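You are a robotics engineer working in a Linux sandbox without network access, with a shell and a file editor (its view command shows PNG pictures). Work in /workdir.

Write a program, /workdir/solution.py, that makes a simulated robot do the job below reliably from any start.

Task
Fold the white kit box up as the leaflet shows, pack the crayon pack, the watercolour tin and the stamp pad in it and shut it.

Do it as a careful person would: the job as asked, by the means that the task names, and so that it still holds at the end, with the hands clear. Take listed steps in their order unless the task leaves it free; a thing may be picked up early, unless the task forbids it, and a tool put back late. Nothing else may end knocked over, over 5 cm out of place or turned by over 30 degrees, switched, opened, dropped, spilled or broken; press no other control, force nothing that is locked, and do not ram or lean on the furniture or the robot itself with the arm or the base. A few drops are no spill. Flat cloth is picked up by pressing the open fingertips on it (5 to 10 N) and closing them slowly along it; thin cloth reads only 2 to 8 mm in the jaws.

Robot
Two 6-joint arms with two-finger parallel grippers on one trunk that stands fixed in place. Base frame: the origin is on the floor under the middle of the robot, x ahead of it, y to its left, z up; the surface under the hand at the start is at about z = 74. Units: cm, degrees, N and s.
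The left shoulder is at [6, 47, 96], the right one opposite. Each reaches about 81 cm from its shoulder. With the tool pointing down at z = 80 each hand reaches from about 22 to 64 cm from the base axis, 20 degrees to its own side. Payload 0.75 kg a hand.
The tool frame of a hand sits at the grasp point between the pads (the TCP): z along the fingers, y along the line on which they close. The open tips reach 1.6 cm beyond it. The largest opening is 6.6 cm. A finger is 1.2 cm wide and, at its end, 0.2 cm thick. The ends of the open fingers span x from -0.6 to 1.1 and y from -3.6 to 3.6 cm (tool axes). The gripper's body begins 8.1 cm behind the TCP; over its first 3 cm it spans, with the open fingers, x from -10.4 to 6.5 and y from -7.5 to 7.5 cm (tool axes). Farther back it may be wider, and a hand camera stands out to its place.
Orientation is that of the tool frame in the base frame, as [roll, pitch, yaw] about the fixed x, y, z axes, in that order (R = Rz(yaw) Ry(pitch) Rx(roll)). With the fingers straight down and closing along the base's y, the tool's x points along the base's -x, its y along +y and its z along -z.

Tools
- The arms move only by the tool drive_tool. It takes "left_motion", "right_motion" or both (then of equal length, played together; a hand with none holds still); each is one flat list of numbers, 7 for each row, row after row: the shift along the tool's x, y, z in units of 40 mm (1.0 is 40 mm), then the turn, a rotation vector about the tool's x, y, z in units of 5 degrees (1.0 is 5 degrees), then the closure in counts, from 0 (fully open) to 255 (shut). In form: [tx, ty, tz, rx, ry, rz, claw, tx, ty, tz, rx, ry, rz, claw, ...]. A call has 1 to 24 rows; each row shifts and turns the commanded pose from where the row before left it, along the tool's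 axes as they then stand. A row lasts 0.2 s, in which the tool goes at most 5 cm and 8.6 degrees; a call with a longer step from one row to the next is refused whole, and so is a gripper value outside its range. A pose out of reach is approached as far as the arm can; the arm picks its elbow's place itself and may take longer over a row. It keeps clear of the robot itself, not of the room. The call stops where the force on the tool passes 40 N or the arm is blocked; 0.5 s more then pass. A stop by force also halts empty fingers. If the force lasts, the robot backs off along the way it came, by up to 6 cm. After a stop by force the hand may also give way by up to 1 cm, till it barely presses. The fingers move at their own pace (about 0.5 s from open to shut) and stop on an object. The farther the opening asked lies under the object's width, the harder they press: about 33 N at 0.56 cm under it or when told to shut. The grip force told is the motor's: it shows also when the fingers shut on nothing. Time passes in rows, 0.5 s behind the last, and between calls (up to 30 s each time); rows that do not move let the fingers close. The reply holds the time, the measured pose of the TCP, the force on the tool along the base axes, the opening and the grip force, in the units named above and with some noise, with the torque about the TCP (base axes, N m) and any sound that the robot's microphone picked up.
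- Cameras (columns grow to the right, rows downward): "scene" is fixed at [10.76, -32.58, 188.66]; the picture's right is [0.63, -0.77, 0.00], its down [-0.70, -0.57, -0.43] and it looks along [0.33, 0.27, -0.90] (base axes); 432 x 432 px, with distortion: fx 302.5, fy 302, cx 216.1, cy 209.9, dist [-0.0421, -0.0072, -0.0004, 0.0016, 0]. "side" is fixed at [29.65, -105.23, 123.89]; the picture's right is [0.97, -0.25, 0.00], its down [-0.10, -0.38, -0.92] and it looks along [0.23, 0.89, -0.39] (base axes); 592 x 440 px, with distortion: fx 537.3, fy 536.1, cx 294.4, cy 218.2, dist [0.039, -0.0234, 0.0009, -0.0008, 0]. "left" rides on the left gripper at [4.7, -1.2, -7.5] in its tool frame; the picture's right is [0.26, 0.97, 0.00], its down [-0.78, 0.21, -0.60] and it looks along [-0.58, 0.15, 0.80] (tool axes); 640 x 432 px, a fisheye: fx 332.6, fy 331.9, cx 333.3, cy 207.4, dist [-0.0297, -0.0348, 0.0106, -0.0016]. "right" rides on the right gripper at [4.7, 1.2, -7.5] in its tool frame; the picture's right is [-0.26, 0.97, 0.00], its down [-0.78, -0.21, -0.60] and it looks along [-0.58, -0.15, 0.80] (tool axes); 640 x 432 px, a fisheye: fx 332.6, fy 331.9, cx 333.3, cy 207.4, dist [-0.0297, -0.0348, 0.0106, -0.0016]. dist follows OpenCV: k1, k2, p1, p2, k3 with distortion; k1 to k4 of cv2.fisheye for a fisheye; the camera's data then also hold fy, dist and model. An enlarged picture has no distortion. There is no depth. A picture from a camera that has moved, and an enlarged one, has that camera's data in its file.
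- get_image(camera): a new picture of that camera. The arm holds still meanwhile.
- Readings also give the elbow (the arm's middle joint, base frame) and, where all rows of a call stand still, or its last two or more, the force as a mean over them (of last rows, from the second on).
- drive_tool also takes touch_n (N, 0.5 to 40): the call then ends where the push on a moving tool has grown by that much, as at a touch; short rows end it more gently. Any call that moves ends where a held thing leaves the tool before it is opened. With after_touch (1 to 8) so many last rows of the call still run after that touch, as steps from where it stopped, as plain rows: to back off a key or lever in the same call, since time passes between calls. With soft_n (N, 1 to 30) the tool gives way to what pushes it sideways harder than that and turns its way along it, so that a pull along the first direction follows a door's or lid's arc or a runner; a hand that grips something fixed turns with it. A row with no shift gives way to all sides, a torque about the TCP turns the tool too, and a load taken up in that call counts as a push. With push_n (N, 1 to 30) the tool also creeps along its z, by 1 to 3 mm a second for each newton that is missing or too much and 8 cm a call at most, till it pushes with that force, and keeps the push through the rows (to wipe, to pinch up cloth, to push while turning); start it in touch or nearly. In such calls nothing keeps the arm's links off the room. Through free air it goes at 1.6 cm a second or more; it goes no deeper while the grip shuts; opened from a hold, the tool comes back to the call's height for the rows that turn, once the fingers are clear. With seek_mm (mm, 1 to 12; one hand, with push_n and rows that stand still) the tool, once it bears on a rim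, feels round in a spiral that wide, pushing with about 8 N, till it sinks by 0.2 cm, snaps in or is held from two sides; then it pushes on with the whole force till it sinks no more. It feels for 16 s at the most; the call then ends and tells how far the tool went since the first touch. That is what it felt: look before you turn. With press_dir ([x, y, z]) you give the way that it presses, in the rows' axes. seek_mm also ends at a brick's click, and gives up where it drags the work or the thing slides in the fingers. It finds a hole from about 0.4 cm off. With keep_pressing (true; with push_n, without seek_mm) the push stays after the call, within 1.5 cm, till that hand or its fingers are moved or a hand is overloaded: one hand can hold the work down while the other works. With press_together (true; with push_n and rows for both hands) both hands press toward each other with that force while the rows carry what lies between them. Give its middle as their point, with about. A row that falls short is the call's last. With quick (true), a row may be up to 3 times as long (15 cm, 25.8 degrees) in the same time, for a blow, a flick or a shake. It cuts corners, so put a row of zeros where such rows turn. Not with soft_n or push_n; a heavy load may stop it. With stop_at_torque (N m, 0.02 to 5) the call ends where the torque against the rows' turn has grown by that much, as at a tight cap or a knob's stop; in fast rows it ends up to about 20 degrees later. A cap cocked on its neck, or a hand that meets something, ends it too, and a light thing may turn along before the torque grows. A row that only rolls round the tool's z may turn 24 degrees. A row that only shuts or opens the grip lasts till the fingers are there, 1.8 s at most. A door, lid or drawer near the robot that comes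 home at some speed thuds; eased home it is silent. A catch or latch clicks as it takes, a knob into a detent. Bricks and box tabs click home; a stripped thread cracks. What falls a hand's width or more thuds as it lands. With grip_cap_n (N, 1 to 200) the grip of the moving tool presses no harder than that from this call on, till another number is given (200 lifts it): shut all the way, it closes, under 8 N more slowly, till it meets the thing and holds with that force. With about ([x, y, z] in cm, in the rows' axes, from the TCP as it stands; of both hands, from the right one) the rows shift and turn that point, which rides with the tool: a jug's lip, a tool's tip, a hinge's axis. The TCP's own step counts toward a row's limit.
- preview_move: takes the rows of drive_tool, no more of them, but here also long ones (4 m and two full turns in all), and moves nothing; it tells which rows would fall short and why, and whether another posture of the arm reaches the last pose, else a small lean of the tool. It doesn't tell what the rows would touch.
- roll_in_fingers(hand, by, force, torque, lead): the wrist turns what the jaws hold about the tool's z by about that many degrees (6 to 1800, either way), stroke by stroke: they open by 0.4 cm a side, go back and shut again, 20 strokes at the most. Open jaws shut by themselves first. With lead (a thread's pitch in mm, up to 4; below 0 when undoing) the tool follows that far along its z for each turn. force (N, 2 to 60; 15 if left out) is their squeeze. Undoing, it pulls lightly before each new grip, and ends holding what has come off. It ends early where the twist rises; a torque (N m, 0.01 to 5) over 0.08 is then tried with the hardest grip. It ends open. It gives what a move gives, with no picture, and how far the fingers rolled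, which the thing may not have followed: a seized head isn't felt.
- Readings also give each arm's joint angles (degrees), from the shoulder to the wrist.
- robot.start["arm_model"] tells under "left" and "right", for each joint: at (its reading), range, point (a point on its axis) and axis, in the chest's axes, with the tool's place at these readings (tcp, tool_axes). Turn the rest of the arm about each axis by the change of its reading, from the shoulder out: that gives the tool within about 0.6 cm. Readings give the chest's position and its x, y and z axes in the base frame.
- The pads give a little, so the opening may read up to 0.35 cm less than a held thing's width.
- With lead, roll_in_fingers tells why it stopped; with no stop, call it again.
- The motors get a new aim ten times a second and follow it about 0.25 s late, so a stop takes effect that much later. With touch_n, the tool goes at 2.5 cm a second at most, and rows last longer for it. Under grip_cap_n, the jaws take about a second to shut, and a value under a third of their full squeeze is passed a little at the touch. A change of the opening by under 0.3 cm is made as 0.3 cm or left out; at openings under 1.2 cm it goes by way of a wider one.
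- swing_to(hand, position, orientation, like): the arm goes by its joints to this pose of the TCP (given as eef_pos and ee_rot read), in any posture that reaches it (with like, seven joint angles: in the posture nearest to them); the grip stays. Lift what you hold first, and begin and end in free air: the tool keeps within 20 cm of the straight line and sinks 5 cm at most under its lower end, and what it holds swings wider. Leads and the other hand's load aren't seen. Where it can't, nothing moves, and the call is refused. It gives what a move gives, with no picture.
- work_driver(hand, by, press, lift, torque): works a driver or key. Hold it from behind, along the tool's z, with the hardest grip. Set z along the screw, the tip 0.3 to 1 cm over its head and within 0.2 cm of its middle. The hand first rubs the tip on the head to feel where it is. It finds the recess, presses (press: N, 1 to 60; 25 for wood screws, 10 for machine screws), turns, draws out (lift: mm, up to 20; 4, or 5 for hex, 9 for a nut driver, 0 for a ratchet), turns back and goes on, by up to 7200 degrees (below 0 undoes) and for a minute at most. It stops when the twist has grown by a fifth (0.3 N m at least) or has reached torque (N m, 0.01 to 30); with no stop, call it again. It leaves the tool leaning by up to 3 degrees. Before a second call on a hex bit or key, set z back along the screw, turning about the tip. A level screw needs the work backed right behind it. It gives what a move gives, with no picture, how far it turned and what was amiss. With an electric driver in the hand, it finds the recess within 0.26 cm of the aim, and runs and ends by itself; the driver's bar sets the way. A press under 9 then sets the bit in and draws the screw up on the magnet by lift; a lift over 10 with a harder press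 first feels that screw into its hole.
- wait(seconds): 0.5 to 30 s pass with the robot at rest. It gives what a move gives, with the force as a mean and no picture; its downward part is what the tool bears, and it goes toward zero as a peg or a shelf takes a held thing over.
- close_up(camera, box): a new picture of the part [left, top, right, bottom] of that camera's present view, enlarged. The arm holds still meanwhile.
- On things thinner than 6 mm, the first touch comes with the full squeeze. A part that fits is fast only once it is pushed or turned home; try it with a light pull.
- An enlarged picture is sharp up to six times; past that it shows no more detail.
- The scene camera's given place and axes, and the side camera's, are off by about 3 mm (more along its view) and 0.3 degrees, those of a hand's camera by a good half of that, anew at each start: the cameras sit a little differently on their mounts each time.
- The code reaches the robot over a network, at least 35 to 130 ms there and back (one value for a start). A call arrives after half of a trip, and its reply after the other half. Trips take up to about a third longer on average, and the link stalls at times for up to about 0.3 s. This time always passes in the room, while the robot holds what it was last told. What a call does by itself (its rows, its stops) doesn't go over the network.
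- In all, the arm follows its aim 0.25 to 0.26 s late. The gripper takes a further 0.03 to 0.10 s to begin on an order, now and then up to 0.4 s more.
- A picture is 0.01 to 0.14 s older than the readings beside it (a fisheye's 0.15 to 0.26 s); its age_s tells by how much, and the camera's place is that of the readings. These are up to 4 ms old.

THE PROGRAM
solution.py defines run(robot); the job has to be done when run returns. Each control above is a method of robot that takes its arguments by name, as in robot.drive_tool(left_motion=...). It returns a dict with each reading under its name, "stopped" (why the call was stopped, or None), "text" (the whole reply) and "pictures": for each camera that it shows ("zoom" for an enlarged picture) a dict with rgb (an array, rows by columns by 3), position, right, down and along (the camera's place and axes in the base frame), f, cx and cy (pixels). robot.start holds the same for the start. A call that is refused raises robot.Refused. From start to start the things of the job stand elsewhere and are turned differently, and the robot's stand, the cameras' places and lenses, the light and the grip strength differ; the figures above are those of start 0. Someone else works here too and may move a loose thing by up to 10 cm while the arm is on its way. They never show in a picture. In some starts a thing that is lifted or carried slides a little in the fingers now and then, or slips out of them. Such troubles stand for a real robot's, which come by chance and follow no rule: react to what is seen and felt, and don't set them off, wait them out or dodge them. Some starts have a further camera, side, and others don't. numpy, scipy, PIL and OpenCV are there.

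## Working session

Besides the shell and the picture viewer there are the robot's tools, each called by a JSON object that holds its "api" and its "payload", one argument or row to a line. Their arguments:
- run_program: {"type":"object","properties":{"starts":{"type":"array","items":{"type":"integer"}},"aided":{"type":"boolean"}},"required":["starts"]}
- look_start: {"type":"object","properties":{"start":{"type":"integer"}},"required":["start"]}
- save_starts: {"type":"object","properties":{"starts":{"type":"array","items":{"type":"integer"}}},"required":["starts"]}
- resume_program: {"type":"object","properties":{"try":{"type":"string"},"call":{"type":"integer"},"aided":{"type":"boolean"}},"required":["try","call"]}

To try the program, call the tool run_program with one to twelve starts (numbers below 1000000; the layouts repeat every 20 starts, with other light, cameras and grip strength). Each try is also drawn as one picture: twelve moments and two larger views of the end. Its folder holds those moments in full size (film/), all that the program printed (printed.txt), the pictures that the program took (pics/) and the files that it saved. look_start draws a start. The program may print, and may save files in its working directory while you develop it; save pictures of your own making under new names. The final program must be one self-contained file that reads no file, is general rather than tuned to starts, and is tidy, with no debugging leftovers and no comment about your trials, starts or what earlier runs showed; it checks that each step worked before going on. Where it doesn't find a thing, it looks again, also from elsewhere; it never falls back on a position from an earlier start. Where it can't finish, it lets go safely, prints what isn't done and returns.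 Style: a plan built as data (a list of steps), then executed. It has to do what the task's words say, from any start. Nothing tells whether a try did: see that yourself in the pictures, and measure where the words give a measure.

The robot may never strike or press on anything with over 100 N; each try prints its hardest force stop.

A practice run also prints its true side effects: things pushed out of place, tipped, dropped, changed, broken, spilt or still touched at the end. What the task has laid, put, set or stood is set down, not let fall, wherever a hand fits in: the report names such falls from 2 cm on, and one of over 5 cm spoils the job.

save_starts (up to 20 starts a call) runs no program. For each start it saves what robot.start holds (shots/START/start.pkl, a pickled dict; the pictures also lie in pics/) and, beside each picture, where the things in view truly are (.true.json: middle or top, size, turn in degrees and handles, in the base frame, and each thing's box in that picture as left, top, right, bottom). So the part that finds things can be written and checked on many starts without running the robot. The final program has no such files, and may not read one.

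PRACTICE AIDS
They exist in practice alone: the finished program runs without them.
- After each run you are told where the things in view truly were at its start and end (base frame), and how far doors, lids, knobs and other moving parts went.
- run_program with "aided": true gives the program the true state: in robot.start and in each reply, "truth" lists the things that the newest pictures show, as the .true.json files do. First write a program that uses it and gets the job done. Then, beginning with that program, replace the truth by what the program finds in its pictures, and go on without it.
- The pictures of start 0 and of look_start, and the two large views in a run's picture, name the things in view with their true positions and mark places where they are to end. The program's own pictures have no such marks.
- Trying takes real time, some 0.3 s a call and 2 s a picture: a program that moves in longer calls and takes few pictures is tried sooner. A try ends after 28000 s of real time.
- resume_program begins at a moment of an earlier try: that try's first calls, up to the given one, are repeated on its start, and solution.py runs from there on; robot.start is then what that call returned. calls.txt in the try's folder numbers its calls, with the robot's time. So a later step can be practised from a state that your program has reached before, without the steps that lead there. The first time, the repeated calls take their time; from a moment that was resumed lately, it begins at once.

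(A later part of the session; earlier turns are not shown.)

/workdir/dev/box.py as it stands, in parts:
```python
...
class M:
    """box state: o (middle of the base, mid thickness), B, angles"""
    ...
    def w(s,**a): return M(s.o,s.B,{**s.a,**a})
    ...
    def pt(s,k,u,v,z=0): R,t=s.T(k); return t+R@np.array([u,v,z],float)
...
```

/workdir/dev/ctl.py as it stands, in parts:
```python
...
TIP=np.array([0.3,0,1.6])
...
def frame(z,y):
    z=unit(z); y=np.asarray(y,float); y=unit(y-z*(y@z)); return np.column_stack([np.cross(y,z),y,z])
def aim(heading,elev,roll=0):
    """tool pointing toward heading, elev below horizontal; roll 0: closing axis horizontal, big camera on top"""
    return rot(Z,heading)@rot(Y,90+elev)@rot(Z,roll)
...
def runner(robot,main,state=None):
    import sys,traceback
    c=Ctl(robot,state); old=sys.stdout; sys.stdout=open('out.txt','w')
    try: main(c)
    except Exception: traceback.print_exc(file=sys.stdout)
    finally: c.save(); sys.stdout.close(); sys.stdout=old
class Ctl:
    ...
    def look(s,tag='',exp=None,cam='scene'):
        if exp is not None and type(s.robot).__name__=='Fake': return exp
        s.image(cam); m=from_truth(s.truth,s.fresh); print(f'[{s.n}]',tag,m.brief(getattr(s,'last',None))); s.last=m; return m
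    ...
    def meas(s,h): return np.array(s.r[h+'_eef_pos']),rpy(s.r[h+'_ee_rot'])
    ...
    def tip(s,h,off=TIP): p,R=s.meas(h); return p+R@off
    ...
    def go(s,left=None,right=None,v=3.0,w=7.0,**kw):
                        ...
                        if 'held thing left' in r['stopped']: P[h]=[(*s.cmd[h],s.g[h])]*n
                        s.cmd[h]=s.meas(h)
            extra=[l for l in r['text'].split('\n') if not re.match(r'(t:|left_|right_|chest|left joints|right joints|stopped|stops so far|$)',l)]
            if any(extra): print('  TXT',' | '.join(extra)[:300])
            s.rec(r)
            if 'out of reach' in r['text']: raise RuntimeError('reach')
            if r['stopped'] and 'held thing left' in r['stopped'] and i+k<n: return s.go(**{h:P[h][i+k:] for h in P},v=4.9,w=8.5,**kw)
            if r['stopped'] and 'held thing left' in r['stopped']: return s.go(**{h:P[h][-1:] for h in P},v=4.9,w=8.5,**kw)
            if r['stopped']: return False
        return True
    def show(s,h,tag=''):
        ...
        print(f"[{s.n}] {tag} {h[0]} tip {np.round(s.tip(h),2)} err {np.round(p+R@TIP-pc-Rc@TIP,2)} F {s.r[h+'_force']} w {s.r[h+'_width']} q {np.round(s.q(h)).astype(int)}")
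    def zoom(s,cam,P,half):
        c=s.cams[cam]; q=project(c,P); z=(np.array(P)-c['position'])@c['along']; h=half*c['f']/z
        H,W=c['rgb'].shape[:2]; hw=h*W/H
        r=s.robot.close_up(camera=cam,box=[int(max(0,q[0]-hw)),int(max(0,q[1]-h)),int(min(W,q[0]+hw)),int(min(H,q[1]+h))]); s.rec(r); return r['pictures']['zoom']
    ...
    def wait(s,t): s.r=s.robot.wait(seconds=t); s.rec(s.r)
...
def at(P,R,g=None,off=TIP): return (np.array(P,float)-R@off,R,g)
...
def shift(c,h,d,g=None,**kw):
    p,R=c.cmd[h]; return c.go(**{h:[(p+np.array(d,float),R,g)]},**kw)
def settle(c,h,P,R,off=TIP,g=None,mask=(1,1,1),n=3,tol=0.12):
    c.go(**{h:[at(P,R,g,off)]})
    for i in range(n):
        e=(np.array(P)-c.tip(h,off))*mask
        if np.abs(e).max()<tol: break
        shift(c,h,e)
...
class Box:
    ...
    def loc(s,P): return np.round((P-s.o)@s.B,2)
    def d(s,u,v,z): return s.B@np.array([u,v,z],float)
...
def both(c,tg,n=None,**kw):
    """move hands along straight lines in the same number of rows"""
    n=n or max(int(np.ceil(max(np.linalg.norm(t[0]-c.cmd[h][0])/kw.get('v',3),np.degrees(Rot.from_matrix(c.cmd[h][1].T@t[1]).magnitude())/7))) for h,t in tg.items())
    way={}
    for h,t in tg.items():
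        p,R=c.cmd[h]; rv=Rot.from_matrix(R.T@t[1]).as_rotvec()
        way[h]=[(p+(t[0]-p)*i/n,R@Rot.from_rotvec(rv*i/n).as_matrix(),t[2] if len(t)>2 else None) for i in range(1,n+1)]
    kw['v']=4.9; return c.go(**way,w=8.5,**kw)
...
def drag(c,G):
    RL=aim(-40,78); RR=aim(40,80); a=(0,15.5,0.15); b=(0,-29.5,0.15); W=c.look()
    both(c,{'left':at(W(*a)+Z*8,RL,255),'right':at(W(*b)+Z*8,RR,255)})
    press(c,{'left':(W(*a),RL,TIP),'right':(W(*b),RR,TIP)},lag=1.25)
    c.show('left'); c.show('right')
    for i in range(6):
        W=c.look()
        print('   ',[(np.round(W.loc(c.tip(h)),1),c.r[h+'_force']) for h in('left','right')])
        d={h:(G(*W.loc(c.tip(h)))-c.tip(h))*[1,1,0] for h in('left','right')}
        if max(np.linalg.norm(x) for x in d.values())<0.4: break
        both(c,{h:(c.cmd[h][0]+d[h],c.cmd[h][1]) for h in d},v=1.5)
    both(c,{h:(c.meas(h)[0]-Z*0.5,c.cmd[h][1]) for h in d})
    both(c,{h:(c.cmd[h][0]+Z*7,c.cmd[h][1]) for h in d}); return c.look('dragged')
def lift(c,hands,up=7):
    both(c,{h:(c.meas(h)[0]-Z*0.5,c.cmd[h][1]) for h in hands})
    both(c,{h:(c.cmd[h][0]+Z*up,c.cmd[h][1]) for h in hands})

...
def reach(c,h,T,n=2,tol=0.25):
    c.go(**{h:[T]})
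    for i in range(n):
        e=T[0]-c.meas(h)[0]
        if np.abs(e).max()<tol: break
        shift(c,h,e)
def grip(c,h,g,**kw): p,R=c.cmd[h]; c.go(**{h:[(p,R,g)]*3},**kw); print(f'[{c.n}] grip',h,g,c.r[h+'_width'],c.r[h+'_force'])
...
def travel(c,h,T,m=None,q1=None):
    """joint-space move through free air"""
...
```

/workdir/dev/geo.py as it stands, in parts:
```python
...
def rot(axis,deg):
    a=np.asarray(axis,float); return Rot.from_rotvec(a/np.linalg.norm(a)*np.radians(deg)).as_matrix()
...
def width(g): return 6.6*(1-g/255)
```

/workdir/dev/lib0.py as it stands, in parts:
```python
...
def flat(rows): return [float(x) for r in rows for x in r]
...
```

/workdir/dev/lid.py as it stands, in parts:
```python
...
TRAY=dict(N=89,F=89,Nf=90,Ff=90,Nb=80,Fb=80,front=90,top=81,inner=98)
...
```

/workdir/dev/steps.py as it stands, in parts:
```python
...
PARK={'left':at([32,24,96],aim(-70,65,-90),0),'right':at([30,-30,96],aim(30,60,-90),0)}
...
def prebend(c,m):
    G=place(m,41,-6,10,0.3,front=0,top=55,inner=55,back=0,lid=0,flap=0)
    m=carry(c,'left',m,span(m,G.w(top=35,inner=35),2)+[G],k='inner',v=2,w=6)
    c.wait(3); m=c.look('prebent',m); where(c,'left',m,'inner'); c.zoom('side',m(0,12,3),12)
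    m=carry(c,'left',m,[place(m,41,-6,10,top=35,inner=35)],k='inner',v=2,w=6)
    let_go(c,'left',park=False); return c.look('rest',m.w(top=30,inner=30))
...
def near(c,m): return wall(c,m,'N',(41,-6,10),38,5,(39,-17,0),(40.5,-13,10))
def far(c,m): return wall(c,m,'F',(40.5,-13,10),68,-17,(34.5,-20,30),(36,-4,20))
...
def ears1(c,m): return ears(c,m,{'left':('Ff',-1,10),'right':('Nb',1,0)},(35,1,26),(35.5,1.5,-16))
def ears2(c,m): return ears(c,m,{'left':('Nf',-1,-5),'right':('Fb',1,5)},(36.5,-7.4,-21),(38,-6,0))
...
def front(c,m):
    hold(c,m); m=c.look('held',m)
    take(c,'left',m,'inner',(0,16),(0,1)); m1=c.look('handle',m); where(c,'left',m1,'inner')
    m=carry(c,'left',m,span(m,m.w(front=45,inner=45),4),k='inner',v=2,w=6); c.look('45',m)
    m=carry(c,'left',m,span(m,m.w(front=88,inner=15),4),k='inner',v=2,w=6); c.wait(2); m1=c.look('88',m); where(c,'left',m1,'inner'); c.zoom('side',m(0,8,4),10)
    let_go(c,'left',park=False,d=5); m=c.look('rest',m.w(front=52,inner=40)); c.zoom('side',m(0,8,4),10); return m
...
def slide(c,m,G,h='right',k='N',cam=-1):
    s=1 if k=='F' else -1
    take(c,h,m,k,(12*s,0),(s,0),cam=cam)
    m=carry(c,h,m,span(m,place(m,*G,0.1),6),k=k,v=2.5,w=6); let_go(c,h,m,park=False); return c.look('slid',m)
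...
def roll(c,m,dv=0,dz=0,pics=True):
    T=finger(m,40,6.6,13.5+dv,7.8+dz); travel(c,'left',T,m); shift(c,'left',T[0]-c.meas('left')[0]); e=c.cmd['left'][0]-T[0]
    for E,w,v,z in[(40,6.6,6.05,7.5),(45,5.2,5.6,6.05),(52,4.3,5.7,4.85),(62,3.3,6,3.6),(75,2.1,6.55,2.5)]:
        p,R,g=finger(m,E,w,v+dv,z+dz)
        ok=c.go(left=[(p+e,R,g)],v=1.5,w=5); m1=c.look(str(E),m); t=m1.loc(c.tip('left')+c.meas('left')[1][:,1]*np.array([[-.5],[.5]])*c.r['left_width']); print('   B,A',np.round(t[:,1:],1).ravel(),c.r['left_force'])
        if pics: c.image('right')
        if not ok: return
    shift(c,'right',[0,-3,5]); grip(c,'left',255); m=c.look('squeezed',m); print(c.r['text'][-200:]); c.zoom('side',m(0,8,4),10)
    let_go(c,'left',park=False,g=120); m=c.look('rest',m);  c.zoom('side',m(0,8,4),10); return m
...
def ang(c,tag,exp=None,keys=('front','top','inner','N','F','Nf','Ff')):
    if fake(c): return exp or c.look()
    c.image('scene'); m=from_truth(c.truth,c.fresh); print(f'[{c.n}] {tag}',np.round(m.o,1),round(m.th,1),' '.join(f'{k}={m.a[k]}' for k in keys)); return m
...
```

```bash
cd /workdir && python3 - <<'E'
import re
s=open('dev/ctl.py').read()
s=s.replace("""            if r['stopped']: return False
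        return True""","""            if r['stopped'] and 'passed its limit' in r['stopped']: raise RuntimeError('force stop')
            if r['stopped']: return False
        return True""")
s=s.replace("""    both(c,{h:(c.meas(h)[0]-Z*0.5,c.cmd[h][1]) for h in d})
    both(c,{h:(c.cmd[h][0]+Z*7,c.cmd[h][1]) for h in d}); return c.look('dragged')""","""    lift(c,['left']); return c.look('dragged',G)""")
s=s.replace("""    def zoom(s,cam,P,half):
""","""    def zoom(s,cam,P,half):
        if cam not in s.cams or not getattr(s,'zooms',True): return
""")
open('dev/ctl.py','w').write(s)
E
cat > dev/chain.py <<'E'
from lid import *
LOW=np.array([0.85,0,1.6])
def rep(c,h,m,off): print('     ',h,np.round(m.loc(c.tip(h,off)),1),'F',np.round(m.B.T@c.r[h+'_force']),'err',np.round(m.B.T@(c.meas(h)[0]-c.cmd[h][0]),1),c.r[h+'_width'],c.r.get('heard') or '')
def scoop(c,W):
    RL=aim(-100,55,-120); off=np.array([0.3,3.3,1.6]); E=W(-7.2,19.1,-0.14)
    c.go(left=[at([28,20,90],RL,0,off),at(E+[0,2,4],RL,0,off)])
    settle(c,'left',E+[0,1.5,1.5],RL,off,mask=(1,1,0))
    if not shift(c,'left',[0,0,72.5-c.tip('left',off)[2]],v=0.5,touch_n=8): raise RuntimeError('touch')
    shift(c,'left',[0,-3.0,0],v=0.7); shift(c,'left',[0,-1.2,2.5],v=0.7)
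    p,R=c.cmd['left']; t=p+R@off; way=[]
    for f in np.linspace(0,1,7)[1:]:
        g=255*f; way.append(at(t+Z*4*f**.7+W.d(0,-1,0)*f,rot(W.d(1,0,0),-20*f)@RL,g,np.array([0.3,width(g)/2,1.6])))
    c.go(left=way+way[-1:]*2); print('pinched',c.r['left_width'])
    lift(c,['right']); c.go(right=[PARK['right']])
    return c.look('',M([36.1,-4.2,75.7],rot(Z,25)@rot(X,6),dict(front=7,top=10,inner=11)))
def rollover(c,m):
    R=aim(m.th-100,40,0); d=3.0; u=6
    P=lambda f,t,i:m.w(front=f,top=t,inner=i).pt('inner',u,14.12+d,-0.135)
    T=at(P(*[m.a[k] for k in('front','top','inner')])+m.d(0,1.5,0),R,255,LOW); travel(c,'left',T,m); reach(c,'left',T); e=c.cmd['left'][0]-T[0]; rep(c,'left',m,LOW)
    c.go(left=[at(P(*a)+e,R,255,LOW) for a in[(50,6,58),(65,7,70),(75,8,87)]],v=1); m1=ang(c,'landed',m); rep(c,'left',m1,LOW)
    for i in range(9):
        if i<7: shift(c,'left',m.d(0,0.3,-1.0 if i<3 else -0.5),v=0.5)
        c.wait(5); m1=ang(c,'down',m); rep(c,'left',m1,LOW)
        if m1.a['front']+m1.a['top']+m1.a['inner']>203: break
    m=m.w(front=87,top=12,inner=105,N=84,F=84,Nf=90,Ff=90)
    def S(w,v,z):
        Rr=rot(m.d(0,1,0),-7)@frame(-Z,m.d(0,-1,0)); return at(m(-5.2,v+w/2,z),Rr,255*(1-w/6.6))
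    lift(c,['right'],6); travel(c,'right',S(6,4.6,8),m); reach(c,'right',S(6,4.6,5.6)); e=c.cmd['right'][0]-S(6,4.6,5.6)[0]
    for a in[(5.5,4.9,3.7),(4.2,5.7,2.7),(2.6,6.7,2.1)]:
        p,R_,g=S(*a); c.go(right=[(p+e,R_,g)],v=1); m1=ang(c,f'R {a}',m); rep(c,'right',m1,TIP)
    for i in range(8):
        grip(c,'right',255); c.wait(1); m1=ang(c,'sq',m); rep(c,'left',m1,LOW)
        if m1.a['top']>78: break
        if np.linalg.norm(c.r['left_force'])<29: shift(c,'left',m.d(0,0,-0.5),v=0.5)
        grip(c,'right',200); c.wait(4); print(c.r.get('heard')); m1=ang(c,'eased',m)
    grip(c,'right',120); shift(c,'right',m.d(0,0,8)); shift(c,'left',m.d(0,1.5,5)); shift(c,'left',m.d(0,1,5)); return c.look('rest',m.w(**TRAY))
def tray(c):
    c.zooms=False
    m=scoop(c,drag(c,M.flat(36,-4,25)))
    m=prebend(c,m); m=near(c,m); m=far(c,m); m=ears1(c,m); m=ears2(c,m)
    m=slide(c,m,(37,-2,12)); m=front(c,m); return rollover(c,m)
E
cat > solution.py <<'E'
import sys; sys.path.insert(0,'/workdir/dev')
from chain import *
def run(robot): runner(robot,main)
def main(c):
    import time; t=time.time()
    try: tray(c)
    finally: print('real',time.time()-t)
E
for s in $(seq 0 19); do echo "== $s $(python3 dev/dry.py $s | head -5 | cut -c1-150)"; done
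```

```text
== 0   CLOSE room 10 left (np.float64(-0.9), 'platform')
  File "/workdir/solution.py", line 6, in main
    if q1 is None or (q1<LO).any() or (q1>HI).any() or np.abs(q1-q).max()>45: raise RuntimeError(f'path {h} {np.round(p1,1)} {np.round(q)} -> {q1}')
RuntimeError: path left [  4.3 -15.5  74.7] [ 94.  66.  40. -11.  67.  58.] -> [ 94.70272426  72.76723732  26.63747216 -10.17601723  73.83784603  56.9
== 1   CLOSE room 10 left (np.float64(-0.9), 'platform')
  File "/workdir/solution.py", line 6, in main
    if q1 is None or (q1<LO).any() or (q1>HI).any() or np.abs(q1-q).max()>45: raise RuntimeError(f'path {h} {np.round(p1,1)} {np.round(q)} -> {q1}')
RuntimeError: path left [  4.4 -15.8  74.7] [ 94.  67.  38. -11.  68.  58.] -> [ 94.57380336  75.53706773  21.02425402 -10.0292085   76.61477934  56.3
== 2   CLOSE room 8 right (np.float64(-2.9), 'leaflet')
  File "/workdir/solution.py", line 6, in main
    if q1 is None or (q1<LO).any() or (q1>HI).any() or np.abs(q1-q).max()>45: raise RuntimeError(f'path {h} {np.round(p1,1)} {np.round(q)} -> {q1}')
RuntimeError: path left [ 17.6 -15.8  74.7] [82. 69. 35. -9. 67. 45.] -> None
== 3   CLOSE room 2 right (np.float64(0.0), 'leaflet')
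  CLOSE room 10 left (np.float64(-0.9), 'platform')
  CLOSE room 12 left (np.float64(-0.9), 'platform')
  CLOSE room 14 left (np.float64(-0.9), 'platform')
  CLOSE room 16 left (np.float64(-0.9), 'platform')
== 4   CLOSE room 10 left (np.float64(-0.8), 'platform')
  CLOSE room 12 left (np.float64(-0.9), 'platform')
  CLOSE room 14 left (np.float64(-0.9), 'platform')
  CLOSE room 16 left (np.float64(-0.9), 'platform')
  CLOSE room 17 left (np.float64(-0.9), 'platform')
== 5   File "/workdir/solution.py", line 6, in main
    if q1 is None or (q1<LO).any() or (q1>HI).any() or np.abs(q1-q).max()>45: raise RuntimeError(f'path {h} {np.round(p1,1)} {np.round(q)} -> {q1}')
RuntimeError: path right [ 61.5 -16.5  74.7] [ 28.  66.  41.   2.  64. -13.] -> [ 28.11706598  72.0824247   27.80416708   2.17607792  70.33661498 -12.
== 6   CLOSE room 8 right (np.float64(-3.1), 'leaflet')
  File "/workdir/solution.py", line 6, in main
    if q1 is None or (q1<LO).any() or (q1>HI).any() or np.abs(q1-q).max()>45: raise RuntimeError(f'path {h} {np.round(p1,1)} {np.round(q)} -> {q1}')
RuntimeError: path left [ 19.5 -15.3  74.7] [80. 68. 36. -8. 67. 43.] -> [80.15471996 77.51982534 17.01141016 -7.92976666 76.36784105 41.41229072]
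== 7   CLOSE room 8 right (np.float64(-1.8), 'leaflet')
  File "/workdir/solution.py", line 6, in main
    if q1 is None or (q1<LO).any() or (q1>HI).any() or np.abs(q1-q).max()>45: raise RuntimeError(f'path {h} {np.round(p1,1)} {np.round(q)} -> {q1}')
RuntimeError: path left [ 15.8 -16.3  74.7] [84. 70. 32. -9. 69. 46.] -> None
== 8   CLOSE room 10 left (np.float64(-0.9), 'platform')
  CLOSE room 12 left (np.float64(-0.9), 'platform')
  CLOSE room 12 right (np.float64(-3.3), 'leaflet')
  File "/workdir/solution.py", line 6, in main
    if q1 is None or (q1<LO).any() or (q1>HI).any() or np.abs(q1-q).max()>45: raise RuntimeError(f'path {h} {np.round(p1,1)} {np.round(q)} -> {q1}')
== 9   CLOSE room 8 right (np.float64(-3.4), 'leaflet')
  File "/workdir/solution.py", line 6, in main
    if q1 is None or (q1<LO).any() or (q1>HI).any() or np.abs(q1-q).max()>45: raise RuntimeError(f'path {h} {np.round(p1,1)} {np.round(q)} -> {q1}')
RuntimeError: path left [ 18.  -14.7  74.7] [82. 65. 43. -9. 63. 45.] -> [81.49287987 70.61400614 31.00742281 -8.45447425 69.53816042 43.84005602]
== 10   CLOSE room 8 right (np.float64(-3.7), 'leaflet')
  File "/workdir/solution.py", line 6, in main
    if q1 is None or (q1<LO).any() or (q1>HI).any() or np.abs(q1-q).max()>45: raise RuntimeError(f'path {h} {np.round(p1,1)} {np.round(q)} -> {q1}')
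RuntimeError: path left [ 18.5 -15.4  74.7] [81. 68. 37. -9. 67. 44.] -> [81.17430192 77.24952437 17.55821026 -8.1014361  76.23574807 42.48770526]
== 11   CLOSE room 8 right (np.float64(-2.6), 'leaflet')
  File "/workdir/solution.py", line 6, in main
    if q1 is None or (q1<LO).any() or (q1>HI).any() or np.abs(q1-q).max()>45: raise RuntimeError(f'path {h} {np.round(p1,1)} {np.round(q)} -> {q1}')
RuntimeError: path right [ 63.5 -21.1  74.7] [ 23.  65.  41.   3.  64. -18.] -> [ 23.31540576  70.80700579  30.39203042   3.05624297  69.24102862 -17.
== 12   CLOSE room 8 right (np.float64(-3.9), 'leaflet')
  File "/workdir/solution.py", line 6, in main
    if q1 is None or (q1<LO).any() or (q1>HI).any() or np.abs(q1-q).max()>45: raise RuntimeError(f'path {h} {np.round(p1,1)} {np.round(q)} -> {q1}')
RuntimeError: path right [ 62.8 -18.9  74.7] [ 25.  67.  38.   3.  65. -16.] -> [ 25.5238912   72.68430561  26.58357901   2.63034401  71.06203124 -15.
== 13   CLOSE room 10 left (np.float64(-0.8), 'platform')
  CLOSE room 12 left (np.float64(-0.9), 'platform')
  CLOSE room 14 left (np.float64(-0.9), 'platform')
  File "/workdir/solution.py", line 6, in main
    if q1 is None or (q1<LO).any() or (q1>HI).any() or np.abs(q1-q).max()>45: raise RuntimeError(f'path {h} {np.round(p1,1)} {np.round(q)} -> {q1}')
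== 14   CLOSE room 8 right (np.float64(-1.2), 'leaflet')
  File "/workdir/solution.py", line 6, in main
    if q1 is None or (q1<LO).any() or (q1>HI).any() or np.abs(q1-q).max()>45: raise RuntimeError(f'path {h} {np.round(p1,1)} {np.round(q)} -> {q1}')
RuntimeError: path left [ 16.6 -15.4  74.7] [83. 66. 40. -9. 65. 46.] -> [82.96542264 73.75519714 24.63429398 -8.52372671 72.94870422 44.85097473]
== 15   CLOSE room 12 left (np.float64(-0.9), 'platform')
  CLOSE room 14 left (np.float64(-0.9), 'platform')
  CLOSE room 16 left (np.float64(-0.9), 'platform')
  CLOSE room 17 left (np.float64(-0.9), 'platform')
  CLOSE room 18 left (np.float64(-0.9), 'platform')
== 16   CLOSE room 8 right (np.float64(-3.3), 'leaflet')
  File "/workdir/solution.py", line 6, in main
    if q1 is None or (q1<LO).any() or (q1>HI).any() or np.abs(q1-q).max()>45: raise RuntimeError(f'path {h} {np.round(p1,1)} {np.round(q)} -> {q1}')
RuntimeError: path left [ 18.9 -15.3  74.7] [81. 67. 38. -9. 66. 44.] -> [80.77873758 76.15939393 19.76427896 -8.07887582 75.07549328 42.24734469]
== 17   CLOSE room 10 left (np.float64(-0.9), 'platform')
  File "/workdir/solution.py", line 6, in main
    if q1 is None or (q1<LO).any() or (q1>HI).any() or np.abs(q1-q).max()>45: raise RuntimeError(f'path {h} {np.round(p1,1)} {np.round(q)} -> {q1}')
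RuntimeError: path left [  5.8 -16.4  74.7] [ 93.  70.  32. -10.  71.  56.] -> None
== 18   CLOSE room 10 left (np.float64(-0.9), 'platform')
  CLOSE room 10 right (np.float64(-5.4), 'leaflet')
  File "/workdir/solution.py", line 6, in main
    if q1 is None or (q1<LO).any() or (q1>HI).any() or np.abs(q1-q).max()>45: raise RuntimeError(f'path {h} {np.round(p1,1)} {np.round(q)} -> {q1}')
RuntimeError: path left [ 20.5 -15.   74.7] [79. 67. 38. -8. 66. 42.] -> [79.21243439 75.6136549  20.86917061 -7.84716594 74.30600382 40.72880018]
== 19   File "/workdir/solution.py", line 6, in main
    if q1 is None or (q1<LO).any() or (q1>HI).any() or np.abs(q1-q).max()>45: raise RuntimeError(f'path {h} {np.round(p1,1)} {np.round(q)} -> {q1}')
RuntimeError: path left [  9.  -15.4  74.7] [ 90.  65.  42. -10.  65.  53.] -> [90.14612464 71.11486892 29.99041915 -9.695801   71.38877091 52.6433171
```

```bash
cd /workdir && python3 - <<'E'
s=open('dev/ctl.py').read()
s=s.replace("""    for i in range(6):
        W=c.look()
""","""    W0=W
    for i in range(6):
        W=c.look('',G if i else W0)
""")
open('dev/ctl.py','w').write(s)
E
for s in $(seq 0 19); do echo "== $s $(python3 dev/dry.py $s | head -4 | cut -c1-100 | tr '\n' '|')"; done
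```

```text
== 0   CLOSE room 10 left (np.float64(-0.1), 'platform')|  CLOSE room 11 left (np.float64(-0.1), 'platform')|  CLOSE room 13 left (np.float64(0.3), 'platform')|  CLOSE 76 (1.5, 'cam', 'd405')|
== 1   CLOSE room 10 left (np.float64(-0.1), 'platform')|  CLOSE room 11 left (np.float64(-0.1), 'platform')|  CLOSE room 13 left (np.float64(0.3), 'platform')|  CLOSE 76 (1.5, 'cam', 'd405')|
== 2   CLOSE room 10 left (np.float64(-0.1), 'platform')|  CLOSE room 11 left (np.float64(-0.1), 'platform')|  CLOSE room 13 left (np.float64(0.3), 'platform')|  CLOSE 76 (1.5, 'cam', 'd405')|
== 3   CLOSE room 2 right (np.float64(0.0), 'leaflet')|  CLOSE room 10 left (np.float64(-0.1), 'platform')|  CLOSE room 11 left (np.float64(-0.1), 'platform')|  CLOSE room 13 left (np.float64(0.3), 'platform')|
== 4   CLOSE room 10 left (np.float64(-0.1), 'platform')|  CLOSE room 11 left (np.float64(-0.1), 'platform')|  CLOSE room 13 left (np.float64(0.3), 'platform')|  CLOSE 76 (1.5, 'cam', 'd405')|
== 5   CLOSE room 10 left (np.float64(-0.1), 'platform')|  CLOSE room 11 left (np.float64(-0.1), 'platform')|  CLOSE room 13 left (np.float64(0.3), 'platform')|  CLOSE 76 (1.5, 'cam', 'd405')|
== 6   CLOSE room 10 left (np.float64(-0.1), 'platform')|  CLOSE room 11 left (np.float64(-0.1), 'platform')|  CLOSE room 13 left (np.float64(0.3), 'platform')|  CLOSE 76 (1.5, 'cam', 'd405')|
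== 7   CLOSE room 10 left (np.float64(-0.1), 'platform')|  CLOSE room 11 left (np.float64(-0.1), 'platform')|  CLOSE room 13 left (np.float64(0.3), 'platform')|  CLOSE 76 (1.5, 'cam', 'd405')|
== 8   CLOSE room 10 left (np.float64(-0.1), 'platform')|  CLOSE room 11 left (np.float64(-0.1), 'platform')|  CLOSE room 13 left (np.float64(0.3), 'platform')|  CLOSE 76 (1.5, 'cam', 'd405')|
== 9   CLOSE room 10 left (np.float64(-0.1), 'platform')|  CLOSE room 11 left (np.float64(-0.1), 'platform')|  CLOSE room 13 left (np.float64(0.3), 'platform')|  CLOSE 76 (1.5, 'cam', 'd405')|
== 10   CLOSE room 10 left (np.float64(-0.1), 'platform')|  CLOSE room 11 left (np.float64(-0.1), 'platform')|  CLOSE room 13 left (np.float64(0.3), 'platform')|  CLOSE 76 (1.5, 'cam', 'd405')|
== 11   CLOSE room 10 left (np.float64(-0.1), 'platform')|  CLOSE room 11 left (np.float64(-0.1), 'platform')|  CLOSE room 13 left (np.float64(0.3), 'platform')|  CLOSE 76 (1.5, 'cam', 'd405')|
== 12   CLOSE room 10 left (np.float64(-0.1), 'platform')|  CLOSE room 11 left (np.float64(-0.1), 'platform')|  CLOSE room 13 left (np.float64(0.3), 'platform')|  CLOSE 76 (1.5, 'cam', 'd405')|
== 13   CLOSE room 10 left (np.float64(-0.1), 'platform')|  CLOSE room 11 left (np.float64(-0.1), 'platform')|  CLOSE room 13 left (np.float64(0.3), 'platform')|  CLOSE 76 (1.5, 'cam', 'd405')|
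== 14   CLOSE room 10 left (np.float64(-0.1), 'platform')|  CLOSE room 11 left (np.float64(-0.1), 'platform')|  CLOSE room 13 left (np.float64(0.3), 'platform')|  CLOSE 76 (1.5, 'cam', 'd405')|
== 15   CLOSE room 10 left (np.float64(-0.1), 'platform')|  CLOSE room 11 left (np.float64(-0.1), 'platform')|  CLOSE room 13 left (np.float64(0.3), 'platform')|  CLOSE 76 (1.5, 'cam', 'd405')|
== 16   CLOSE room 10 left (np.float64(-0.1), 'platform')|  CLOSE room 11 left (np.float64(-0.1), 'platform')|  CLOSE room 13 left (np.float64(0.3), 'platform')|  CLOSE 76 (1.5, 'cam', 'd405')|
== 17   CLOSE room 10 left (np.float64(-0.1), 'platform')|  CLOSE room 11 left (np.float64(-0.1), 'platform')|  CLOSE room 13 left (np.float64(0.3), 'platform')|  CLOSE 76 (1.5, 'cam', 'd405')|
== 18   CLOSE room 10 left (np.float64(-0.1), 'platform')|  CLOSE room 11 left (np.float64(-0.1), 'platform')|  CLOSE room 13 left (np.float64(0.3), 'platform')|  CLOSE 76 (1.5, 'cam', 'd405')|
== 19   CLOSE room 10 left (np.float64(-0.1), 'platform')|  CLOSE room 11 left (np.float64(-0.1), 'platform')|  CLOSE room 13 left (np.float64(0.3), 'platform')|  CLOSE 76 (1.5, 'cam', 'd405')|
```

{"api": "run_program", "payload": {
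  "starts": [4,0,7,12],
  "aided": true
}}

```text
start 4: the program ran to its end; ended at 125 s after 82 calls; force stops 1, the hardest at 49 N; side effects: kit box is still touched; kit box left side is still touched; picture: runs/066_start4/film.png
truly, at the start (base frame, cm): white kit box middle [39.1, -1.5, 74.1], turned -159.0 degrees; crayon pack middle [36.7, 34.2, 75.4], turned -100.0 degrees; white kit box inside top [39.1, -1.6, 74.3], turned -159.0 degrees; watercolour tin middle [45.7, 32.1, 75.4], turned -105.0 degrees; stamp pad middle [54.6, 29.9, 75.5], turned -99.0 degrees; white kit box right front ear middle [24.0, 4.3, 74.1], turned to -0.0 degrees (shut 90.0, open 0.0); white kit box right side middle [27.8, -5.8, 74.1], turned to 0.0 degrees (shut 90.0, open 0.0); white kit box front wall middle [35.2, 8.6, 74.1], turned to -0.0 degrees (shut 90.0, open 0.0); white kit box wall top middle [34.2, 11.4, 74.1], turned to -0.0 degrees (shut 90.0, open 0.0); white kit box inner wall middle [33.1, 14.2, 74.1], turned to -0.0 degrees (shut 90.0, open 0.0); white kit box right back ear middle [31.6, -15.8, 74.1], turned to 0.0 degrees (shut 90.0, open 0.0); white kit box back wall middle [42.9, -11.6, 74.1], turned to -0.0 degrees (shut 90.0, open 0.0); white kit box left front ear middle [46.5, 12.9, 74.1], turned to -0.0 degrees (shut 90.0, open 0.0); white kit box left side middle [50.3, 2.8, 74.1], turned to 0.0 degrees (shut 90.0, open 0.0); goods board middle [45.7, 32.1, 74.3], turned -103.0 degrees; white kit box left back ear middle [54.2, -7.2, 74.1], turned to 0.0 degrees (shut 90.0, open 0.0)
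truly, at the end (base frame, cm): white kit box middle [34.8, -18.6, 74.5], turned -147.0 degrees; crayon pack middle [36.7, 34.2, 75.4], turned -100.0 degrees; white kit box inside top [34.9, -18.8, 74.7], turned -147.0 degrees; watercolour tin middle [45.7, 32.1, 75.4], turned -105.0 degrees; stamp pad middle [54.6, 29.9, 75.5], turned -99.0 degrees; white kit box left side middle [41.0, -14.6, 76.7], turned to 135.6 degrees (shut 90.0, open 0.0); white kit box left back ear middle [46.9, -23.6, 76.8], turned to -2.3 degrees (shut 90.0, open 0.0); white kit box back wall middle [40.7, -27.7, 74.6], turned to 0.5 degrees (shut 90.0, open 0.0); white kit box left front ear middle [35.3, -5.5, 76.8], turned to -2.3 degrees (shut 90.0, open 0.0); white kit box front wall middle [28.9, -9.5, 74.5], turned to -0.3 degrees (shut 90.0, open 0.0); white kit box wall top middle [27.3, -7.0, 74.5], turned to 4.3 degrees (shut 90.0, open 0.0); white kit box right side middle [26.3, -24.1, 76.7], turned to 77.7 degrees (shut 90.0, open 0.0); white kit box inner wall middle [26.2, -5.5, 76.7], turned to 50.7 degrees (shut 90.0, open 0.0); white kit box left lid wing middle [55.7, -30.7, 75.1], turned to 0.4 degrees (shut 90.0, open 0.0); white kit box right back ear middle [32.1, -33.1, 76.7], turned to -1.0 degrees (shut 90.0, open 0.0); white kit box lid middle [46.2, -36.4, 74.6], turned to -0.2 degrees (shut 90.0, open 0.0)
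truly, parts that move: white kit box right front ear turns from 90 (shut) to 0 (open) degrees: -0 at the start, -7.1 to -0 on the way, -1.3 at the end; white kit box right side turns from 90 (shut) to 0 (open) degrees: 0 at the start, -2.4 to 139.6 on the way, 77.7 at the end; white kit box front wall turns from 90 (shut) to 0 (open) degrees: -0 at the start, -0.7 to 7.7 on the way, -0.3 at the end; white kit box wall top turns from 90 (shut) to 0 (open) degrees: -0 at the start, -0.1 to 15.1 on the way, 4.3 at the end; white kit box inner wall turns from 90 (shut) to 0 (open) degrees: -0 at the start, -0 to 90.7 on the way, 50.7 at the end; white kit box right back ear turns from 90 (shut) to 0 (open) degrees: 0 at the start, -7.3 to 2.1 on the way, -1 at the end; white kit box back wall turns from 90 (shut) to 0 (open) degrees: -0 at the start, -2.3 to 3.6 on the way, 0.5 at the end; white kit box left front ear turns from 90 (shut) to 0 (open) degrees: -0 at the start, -2.3 to 1.7 on the way, -2.3 at the end

start 0: the program ran to its end; ended at 48 s after 36 calls; force stops 1, the hardest at 42 N; side effects: none; picture: runs/066_start0/film.png
truly, at the start (base frame, cm): white kit box middle [45.8, -2.5, 74.1], turned -174.0 degrees; crayon pack middle [33.3, 37.1, 75.4], turned -103.0 degrees; white kit box inside top [45.8, -2.6, 74.3], turned -174.0 degrees; watercolour tin middle [42.1, 34.5, 75.4], turned -108.0 degrees; stamp pad middle [50.9, 32.0, 75.5], turned -102.0 degrees; white kit box right side middle [33.8, -3.7, 74.1], turned to 0.0 degrees (shut 90.0, open 0.0); white kit box right front ear middle [32.7, 7.1, 74.1], turned to -0.0 degrees (shut 90.0, open 0.0); white kit box right back ear middle [34.8, -14.4, 74.1], turned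 to 0.0 degrees (shut 90.0, open 0.0); white kit box front wall middle [44.7, 8.3, 74.1], turned to -0.0 degrees (shut 90.0, open 0.0); white kit box wall top middle [44.4, 11.3, 74.1], turned to -0.0 degrees (shut 90.0, open 0.0); white kit box inner wall middle [44.1, 14.2, 74.1], turned to -0.0 degrees (shut 90.0, open 0.0); white kit box back wall middle [46.8, -13.2, 74.1], turned to -0.0 degrees (shut 90.0, open 0.0); goods board middle [42.1, 34.5, 74.3], turned -106.0 degrees; white kit box right lid wing middle [36.9, -24.9, 74.1], turned to 0.0 degrees (shut 90.0, open 0.0); white kit box left side middle [57.8, -1.3, 74.1], turned to 0.0 degrees (shut 90.0, open 0.0); white kit box left front ear middle [56.7, 9.4, 74.1], turned to -0.0 degrees (shut 90.0, open 0.0)
truly, at the end (base frame, cm): white kit box middle [40.1, -6.1, 74.2], turned -172.0 degrees; crayon pack middle [33.3, 37.1, 75.4], turned -103.0 degrees; white kit box inside top [40.1, -6.3, 74.3], turned -172.0 degrees; watercolour tin middle [42.1, 34.5, 75.4], turned -108.0 degrees; stamp pad middle [50.9, 32.0, 75.5], turned -102.0 degrees; white kit box inner wall middle [38.0, 9.3, 76.4], turned to 53.6 degrees (shut 90.0, open 0.0); white kit box wall top middle [38.3, 7.6, 74.2], turned to 2.7 degrees (shut 90.0, open 0.0); white kit box right front ear middle [26.7, 2.9, 74.3], turned to 1.0 degrees (shut 90.0, open 0.0); white kit box front wall middle [38.7, 4.6, 74.2], turned to -0.0 degrees (shut 90.0, open 0.0); white kit box right side middle [28.1, -7.7, 74.2], turned to 1.3 degrees (shut 90.0, open 0.0); white kit box left front ear middle [50.6, 6.1, 74.2], turned to 0.0 degrees (shut 90.0, open 0.0); white kit box right lid wing middle [32.0, -28.8, 74.2], turned to 0.6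 degrees (shut 90.0, open 0.0); white kit box left side middle [52.1, -4.5, 74.2], turned to 0.0 degrees (shut 90.0, open 0.0); white kit box right back ear middle [29.6, -18.4, 74.3], turned to 1.3 degrees (shut 90.0, open 0.0); white kit box lid middle [42.9, -27.1, 74.1], turned to 0.0 degrees (shut 90.0, open 0.0); goods board middle [42.1, 34.5, 74.3], turned -106.0 degrees
truly, parts that move: white kit box right side turns from 90 (shut) to 0 (open) degrees: 0 at the start, 0 to 2.9 on the way, 1.3 at the end; white kit box right front ear turns from 90 (shut) to 0 (open) degrees: -0 at the start, -0 to 2.2 on the way, 1 at the end; white kit box right back ear turns from 90 (shut) to 0 (open) degrees: 0 at the start, 0 to 2.7 on the way, 1.3 at the end; white kit box front wall turns from 90 (shut) to 0 (open) degrees: -0 at the start, -0 to 7.4 on the way, -0 at the end; white kit box wall top turns from 90 (shut) to 0 (open) degrees: -0 at the start, -0.1 to 13.6 on the way, 2.7 at the end; white kit box inner wall turns from 90 (shut) to 0 (open) degrees: -0 at the start, -0 to 95.4 on the way, 53.6 at the end; white kit box back wall turns from 90 (shut) to 0 (open) degrees: -0 at the start, -0 to 3.5 on the way, 0 at the end; white kit box right lid wing turns from 90 (shut) to 0 (open) degrees: 0 at the start, 0 to 0.6 on the way, 0.6 at the end

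start 7: the program ran to its end; ended at 10 s after 8 calls; force stops 0; side effects: kit box inner is still touched; kit box lid is still touched; picture: runs/066_start7/film.png
truly, at the start (base frame, cm): white kit box middle [43.8, -3.2, 74.1], turned 164.0 degrees; crayon pack middle [42.0, 30.7, 75.4], turned -87.0 degrees; white kit box inside top [43.7, -3.4, 74.3], turned 164.0 degrees; watercolour tin middle [51.2, 30.8, 75.4], turned -92.0 degrees; stamp pad middle [60.4, 30.8, 75.5], turned -86.0 degrees; white kit box right side middle [32.2, 0.1, 74.1], turned to 0.0 degrees (shut 90.0, open 0.0); white kit box right back ear middle [29.2, -10.2, 74.1], turned to 0.0 degrees (shut 90.0, open 0.0); white kit box back wall middle [40.8, -13.6, 74.1], turned to -0.0 degrees (shut 90.0, open 0.0); white kit box right front ear middle [35.1, 10.5, 74.1], turned to -0.0 degrees (shut 90.0, open 0.0); white kit box front wall middle [46.7, 7.2, 74.1], turned to -0.0 degrees (shut 90.0, open 0.0); white kit box right lid wing middle [27.3, -20.8, 74.1], turned to 0.0 degrees (shut 90.0, open 0.0); white kit box lid middle [37.9, -23.5, 74.1], turned to -0.0 degrees (shut 90.0, open 0.0); white kit box wall top middle [47.6, 10.1, 74.1], turned to -0.0 degrees (shut 90.0, open 0.0); white kit box left side middle [55.4, -6.5, 74.1], turned to 0.0 degrees (shut 90.0, open 0.0); white kit box left back ear middle [52.4, -16.9, 74.1], turned to 0.0 degrees (shut 90.0, open 0.0); white kit box inner wall middle [48.4, 12.9, 74.1], turned to -0.0 degrees (shut 90.0, open 0.0)
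truly, at the end (base frame, cm): white kit box middle [37.1, -3.4, 74.2], turned -158.0 degrees; crayon pack middle [42.0, 30.7, 75.4], turned -87.0 degrees; white kit box inside top [37.2, -3.6, 74.3], turned -158.0 degrees; watercolour tin middle [51.2, 30.8, 75.4], turned -92.0 degrees; stamp pad middle [60.4, 30.8, 75.5], turned -86.0 degrees; white kit box lid flap middle [48.9, -32.0, 74.2], turned to 0.1 degrees (shut 90.0, open 0.0); white kit box wall top middle [31.8, 9.4, 74.1], turned to -0.1 degrees (shut 90.0, open 0.0); white kit box inner wall middle [30.7, 12.1, 74.1], turned to 0.1 degrees (shut 90.0, open 0.0); white kit box front wall middle [33.0, 6.6, 74.2], turned to -0.0 degrees (shut 90.0, open 0.0); white kit box right front ear middle [21.9, 2.0, 74.2], turned to 0.0 degrees (shut 90.0, open 0.0); white kit box lid middle [45.1, -22.9, 74.1], turned to -0.0 degrees (shut 90.0, open 0.0); white kit box left lid wing middle [55.4, -19.1, 74.2], turned to 0.0 degrees (shut 90.0, open 0.0); white kit box right lid wing middle [35.1, -27.4, 74.2], turned to 0.1 degrees (shut 90.0, open 0.0); white kit box right side middle [25.9, -8.0, 74.2], turned to 0.0 degrees (shut 90.0, open 0.0); white kit box back wall middle [41.2, -13.4, 74.2], turned to -0.0 degrees (shut 90.0, open 0.0); white kit box left front ear middle [44.2, 11.1, 74.2], turned to 0.0 degrees (shut 90.0, open 0.0)
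truly, parts that move: white kit box right side turns from 90 (shut) to 0 (open) degrees: 0 at the start, 0 to 0 on the way, 0 at the end; white kit box right back ear turns from 90 (shut) to 0 (open) degrees: 0 at the start, 0 to 0 on the way, 0 at the end; white kit box back wall turns from 90 (shut) to 0 (open) degrees: -0 at the start, -0 to -0 on the way, -0 at the end; white kit box right front ear turns from 90 (shut) to 0 (open) degrees: -0 at the start, -0 to -0 on the way, 0 at the end; white kit box front wall turns from 90 (shut) to 0 (open) degrees: -0 at the start, -0 to -0 on the way, -0 at the end; white kit box right lid wing turns from 90 (shut) to 0 (open) degrees: 0 at the start, 0 to 0.1 on the way, 0.1 at the end; white kit box lid turns from 90 (shut) to 0 (open) degrees: -0 at the start, -0 to -0 on the way, -0 at the end; white kit box wall top turns from 90 (shut) to 0 (open) degrees: -0 at the start, -0.1 to -0 on the way, -0.1 at the end

start 12: the program ran to its end; ended at 7 s after 6 calls; force stops 1, the hardest at 44 N; side effects: kit box flap is still touched; picture: runs/066_start12/film.png
truly, at the start (base frame, cm): white kit box middle [37.9, -1.3, 74.1], turned 174.0 degrees; crayon pack middle [34.8, 30.7, 75.4], turned -74.0 degrees; white kit box inside top [37.9, -1.5, 74.3], turned 174.0 degrees; watercolour tin middle [43.7, 32.9, 75.4], turned -79.0 degrees; stamp pad middle [52.7, 35.0, 75.5], turned -73.0 degrees; goods board middle [43.7, 32.9, 74.3], turned -77.0 degrees; white kit box right side middle [25.9, 0.0, 74.1], turned to -0.0 degrees (shut 90.0, open 0.0); white kit box right front ear middle [27.1, 10.6, 74.1], turned to -0.0 degrees (shut 90.0, open 0.0); white kit box right back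 ear middle [24.8, -10.7, 74.1], turned to 0.0 degrees (shut 90.0, open 0.0); white kit box front wall middle [39.0, 9.4, 74.1], turned to -0.0 degrees (shut 90.0, open 0.0); white kit box back wall middle [36.8, -12.1, 74.1], turned to -0.0 degrees (shut 90.0, open 0.0); white kit box inner wall middle [39.7, 15.3, 74.1], turned to -0.0 degrees (shut 90.0, open 0.0); white kit box wall top middle [39.4, 12.4, 74.1], turned to -0.0 degrees (shut 90.0, open 0.0); white kit box left side middle [49.9, -2.6, 74.1], turned to 0.0 degrees (shut 90.0, open 0.0); white kit box right lid wing middle [24.7, -21.5, 74.1], turned to 0.0 degrees (shut 90.0, open 0.0); white kit box left front ear middle [51.0, 8.1, 74.1], turned to -0.0 degrees (shut 90.0, open 0.0)
truly, at the end (base frame, cm): white kit box middle [38.2, -1.4, 74.2], turned 175.0 degrees; crayon pack middle [34.8, 30.7, 75.4], turned -74.0 degrees; white kit box inside top [38.2, -1.6, 74.3], turned 175.0 degrees; watercolour tin middle [43.7, 32.9, 75.4], turned -79.0 degrees; stamp pad middle [52.7, 35.0, 75.5], turned -73.0 degrees; white kit box inner wall middle [39.7, 15.3, 74.1], turned to 0.1 degrees (shut 90.0, open 0.0); white kit box wall top middle [39.4, 12.4, 74.2], turned to -0.1 degrees (shut 90.0, open 0.0); white kit box lid flap middle [35.6, -32.3, 74.1], turned to 0.0 degrees (shut 90.0, open 0.0); white kit box front wall middle [39.2, 9.4, 74.2], turned to 0.0 degrees (shut 90.0, open 0.0); white kit box lid middle [36.4, -22.5, 74.1], turned to -0.0 degrees (shut 90.0, open 0.0); white kit box left front ear middle [51.2, 8.3, 74.2], turned to 0.0 degrees (shut 90.0, open 0.0); white kit box left lid wing middle [47.3, -23.7, 74.2], turned to 0.0 degrees (shut 90.0, open 0.0); white kit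 box right lid wing middle [25.4, -21.8, 74.2], turned to 0.1 degrees (shut 90.0, open 0.0); white kit box right front ear middle [27.1, 10.3, 74.2], turned to 0.0 degrees (shut 90.0, open 0.0); white kit box back wall middle [37.3, -12.2, 74.1], turned to -0.0 degrees (shut 90.0, open 0.0); goods board middle [43.7, 32.9, 74.3], turned -77.0 degrees
truly, parts that move: white kit box right side turns from 90 (shut) to 0 (open) degrees: -0 at the start, -0 to -0 on the way, -0 at the end; white kit box right front ear turns from 90 (shut) to 0 (open) degrees: -0 at the start, -0 to -0 on the way, 0 at the end; white kit box right back ear turns from 90 (shut) to 0 (open) degrees: 0 at the start, 0 to 0 on the way, 0 at the end; white kit box front wall turns from 90 (shut) to 0 (open) degrees: -0 at the start, -0 to -0 on the way, 0 at the end; white kit box back wall turns from 90 (shut) to 0 (open) degrees: -0 at the start, -0 to -0 on the way, -0 at the end; white kit box inner wall turns from 90 (shut) to 0 (open) degrees: -0 at the start, -0 to 0.1 on the way, 0.1 at the end; white kit box wall top turns from 90 (shut) to 0 (open) degrees: -0 at the start, -0.1 to -0 on the way, -0.1 at the end; white kit box left side turns from 90 (shut) to 0 (open) degrees: 0 at the start, 0 to 0 on the way, 0 at the end
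```

```bash
cd /workdir; for d in $(ls -d runs/*/ | tail -4); do echo "#### $d"; grep -v -e 'tip on' -e grip $d/out.txt | tail -12 | cut -c1-170; done
```

```text
#### runs/066_start0/
    def near(c,m): return wall(c,m,'N',(41,-6,10),38,5,(39,-17,0),(40.5,-13,10))
                          ~~~~^^^^^^^^^^^^^^^^^^^^^^^^^^^^^^^^^^^^^^^^^^^^^^^^^^
  File "/workdir/dev/steps.py", line 27, in wall
    take(c,'left',m,'inner',(6*s,15.7),(0,1)); m=c.look('handle',m); where(c,'left',m,'inner')
    ~~~~^^^^^^^^^^^^^^^^^^^^^^^^^^^^^^^^^^^^^
  File "/workdir/dev/steps.py", line 15, in take
    e=c.cmd[h][0]-(p-R[:,2]*d); c.go(**{h:[(p+e,R,g)]},v=2)
                                ~~~~^^^^^^^^^^^^^^^^^^^^^^^
  File "/workdir/dev/ctl.py", line 107, in go
    if r['stopped'] and 'passed its limit' in r['stopped']: raise RuntimeError('force stop')
                                                            ^^^^^^^^^^^^^^^^^^^^^^^^^^^^^^^^
RuntimeError: force stop
#### runs/066_start12/
    m=scoop(c,drag(c,M.flat(36,-4,25)))
              ~~~~^^^^^^^^^^^^^^^^^^^^
  File "/workdir/dev/ctl.py", line 195, in drag
    both(c,{h:(c.cmd[h][0]+d[h],c.cmd[h][1]) for h in d},v=1.5)
    ~~~~^^^^^^^^^^^^^^^^^^^^^^^^^^^^^^^^^^^^^^^^^^^^^^^^^^^^^^^
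  File "/workdir/dev/ctl.py", line 174, in both
    kw['v']=4.9; return c.go(**way,w=8.5,**kw)
                        ~~~~^^^^^^^^^^^^^^^^^^
  File "/workdir/dev/ctl.py", line 107, in go
    if r['stopped'] and 'passed its limit' in r['stopped']: raise RuntimeError('force stop')
                                                            ^^^^^^^^^^^^^^^^^^^^^^^^^^^^^^^^
RuntimeError: force stop
#### runs/066_start4/
  File "/workdir/dev/steps.py", line 41, in far
    def far(c,m): return wall(c,m,'F',(40.5,-13,10),68,-17,(34.5,-20,30),(36,-4,20))
                         ~~~~^^^^^^^^^^^^^^^^^^^^^^^^^^^^^^^^^^^^^^^^^^^^^^^^^^^^^^^
  File "/workdir/dev/steps.py", line 36, in wall
    m=carry(c,'right',m,span(m,E.w(**{k:140}),4),k=k,v=2.5,w=6)
  File "/workdir/dev/ctl.py", line 212, in carry
    c.go(**{h:[(m.T(k)[1]+m.T(k)[0]@pl,m.T(k)[0]@Rl) for m in ms]},**kw); return ms[-1]
    ~~~~^^^^^^^^^^^^^^^^^^^^^^^^^^^^^^^^^^^^^^^^^^^^^^^^^^^^^^^^^^^^^^^^
  File "/workdir/dev/ctl.py", line 107, in go
    if r['stopped'] and 'passed its limit' in r['stopped']: raise RuntimeError('force stop')
                                                            ^^^^^^^^^^^^^^^^^^^^^^^^^^^^^^^^
RuntimeError: force stop
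#### runs/066_start7/
    m=scoop(c,drag(c,M.flat(36,-4,25)))
              ~~~~^^^^^^^^^^^^^^^^^^^^
  File "/workdir/dev/ctl.py", line 195, in drag
    both(c,{h:(c.cmd[h][0]+d[h],c.cmd[h][1]) for h in d},v=1.5)
    ~~~~^^^^^^^^^^^^^^^^^^^^^^^^^^^^^^^^^^^^^^^^^^^^^^^^^^^^^^^
  File "/workdir/dev/ctl.py", line 174, in both
    kw['v']=4.9; return c.go(**way,w=8.5,**kw)
                        ~~~~^^^^^^^^^^^^^^^^^^
  File "/workdir/dev/ctl.py", line 104, in go
    if 'out of reach' in r['text']: raise RuntimeError('reach')
                                    ^^^^^^^^^^^^^^^^^^^^^^^^^^^
RuntimeError: reach
```

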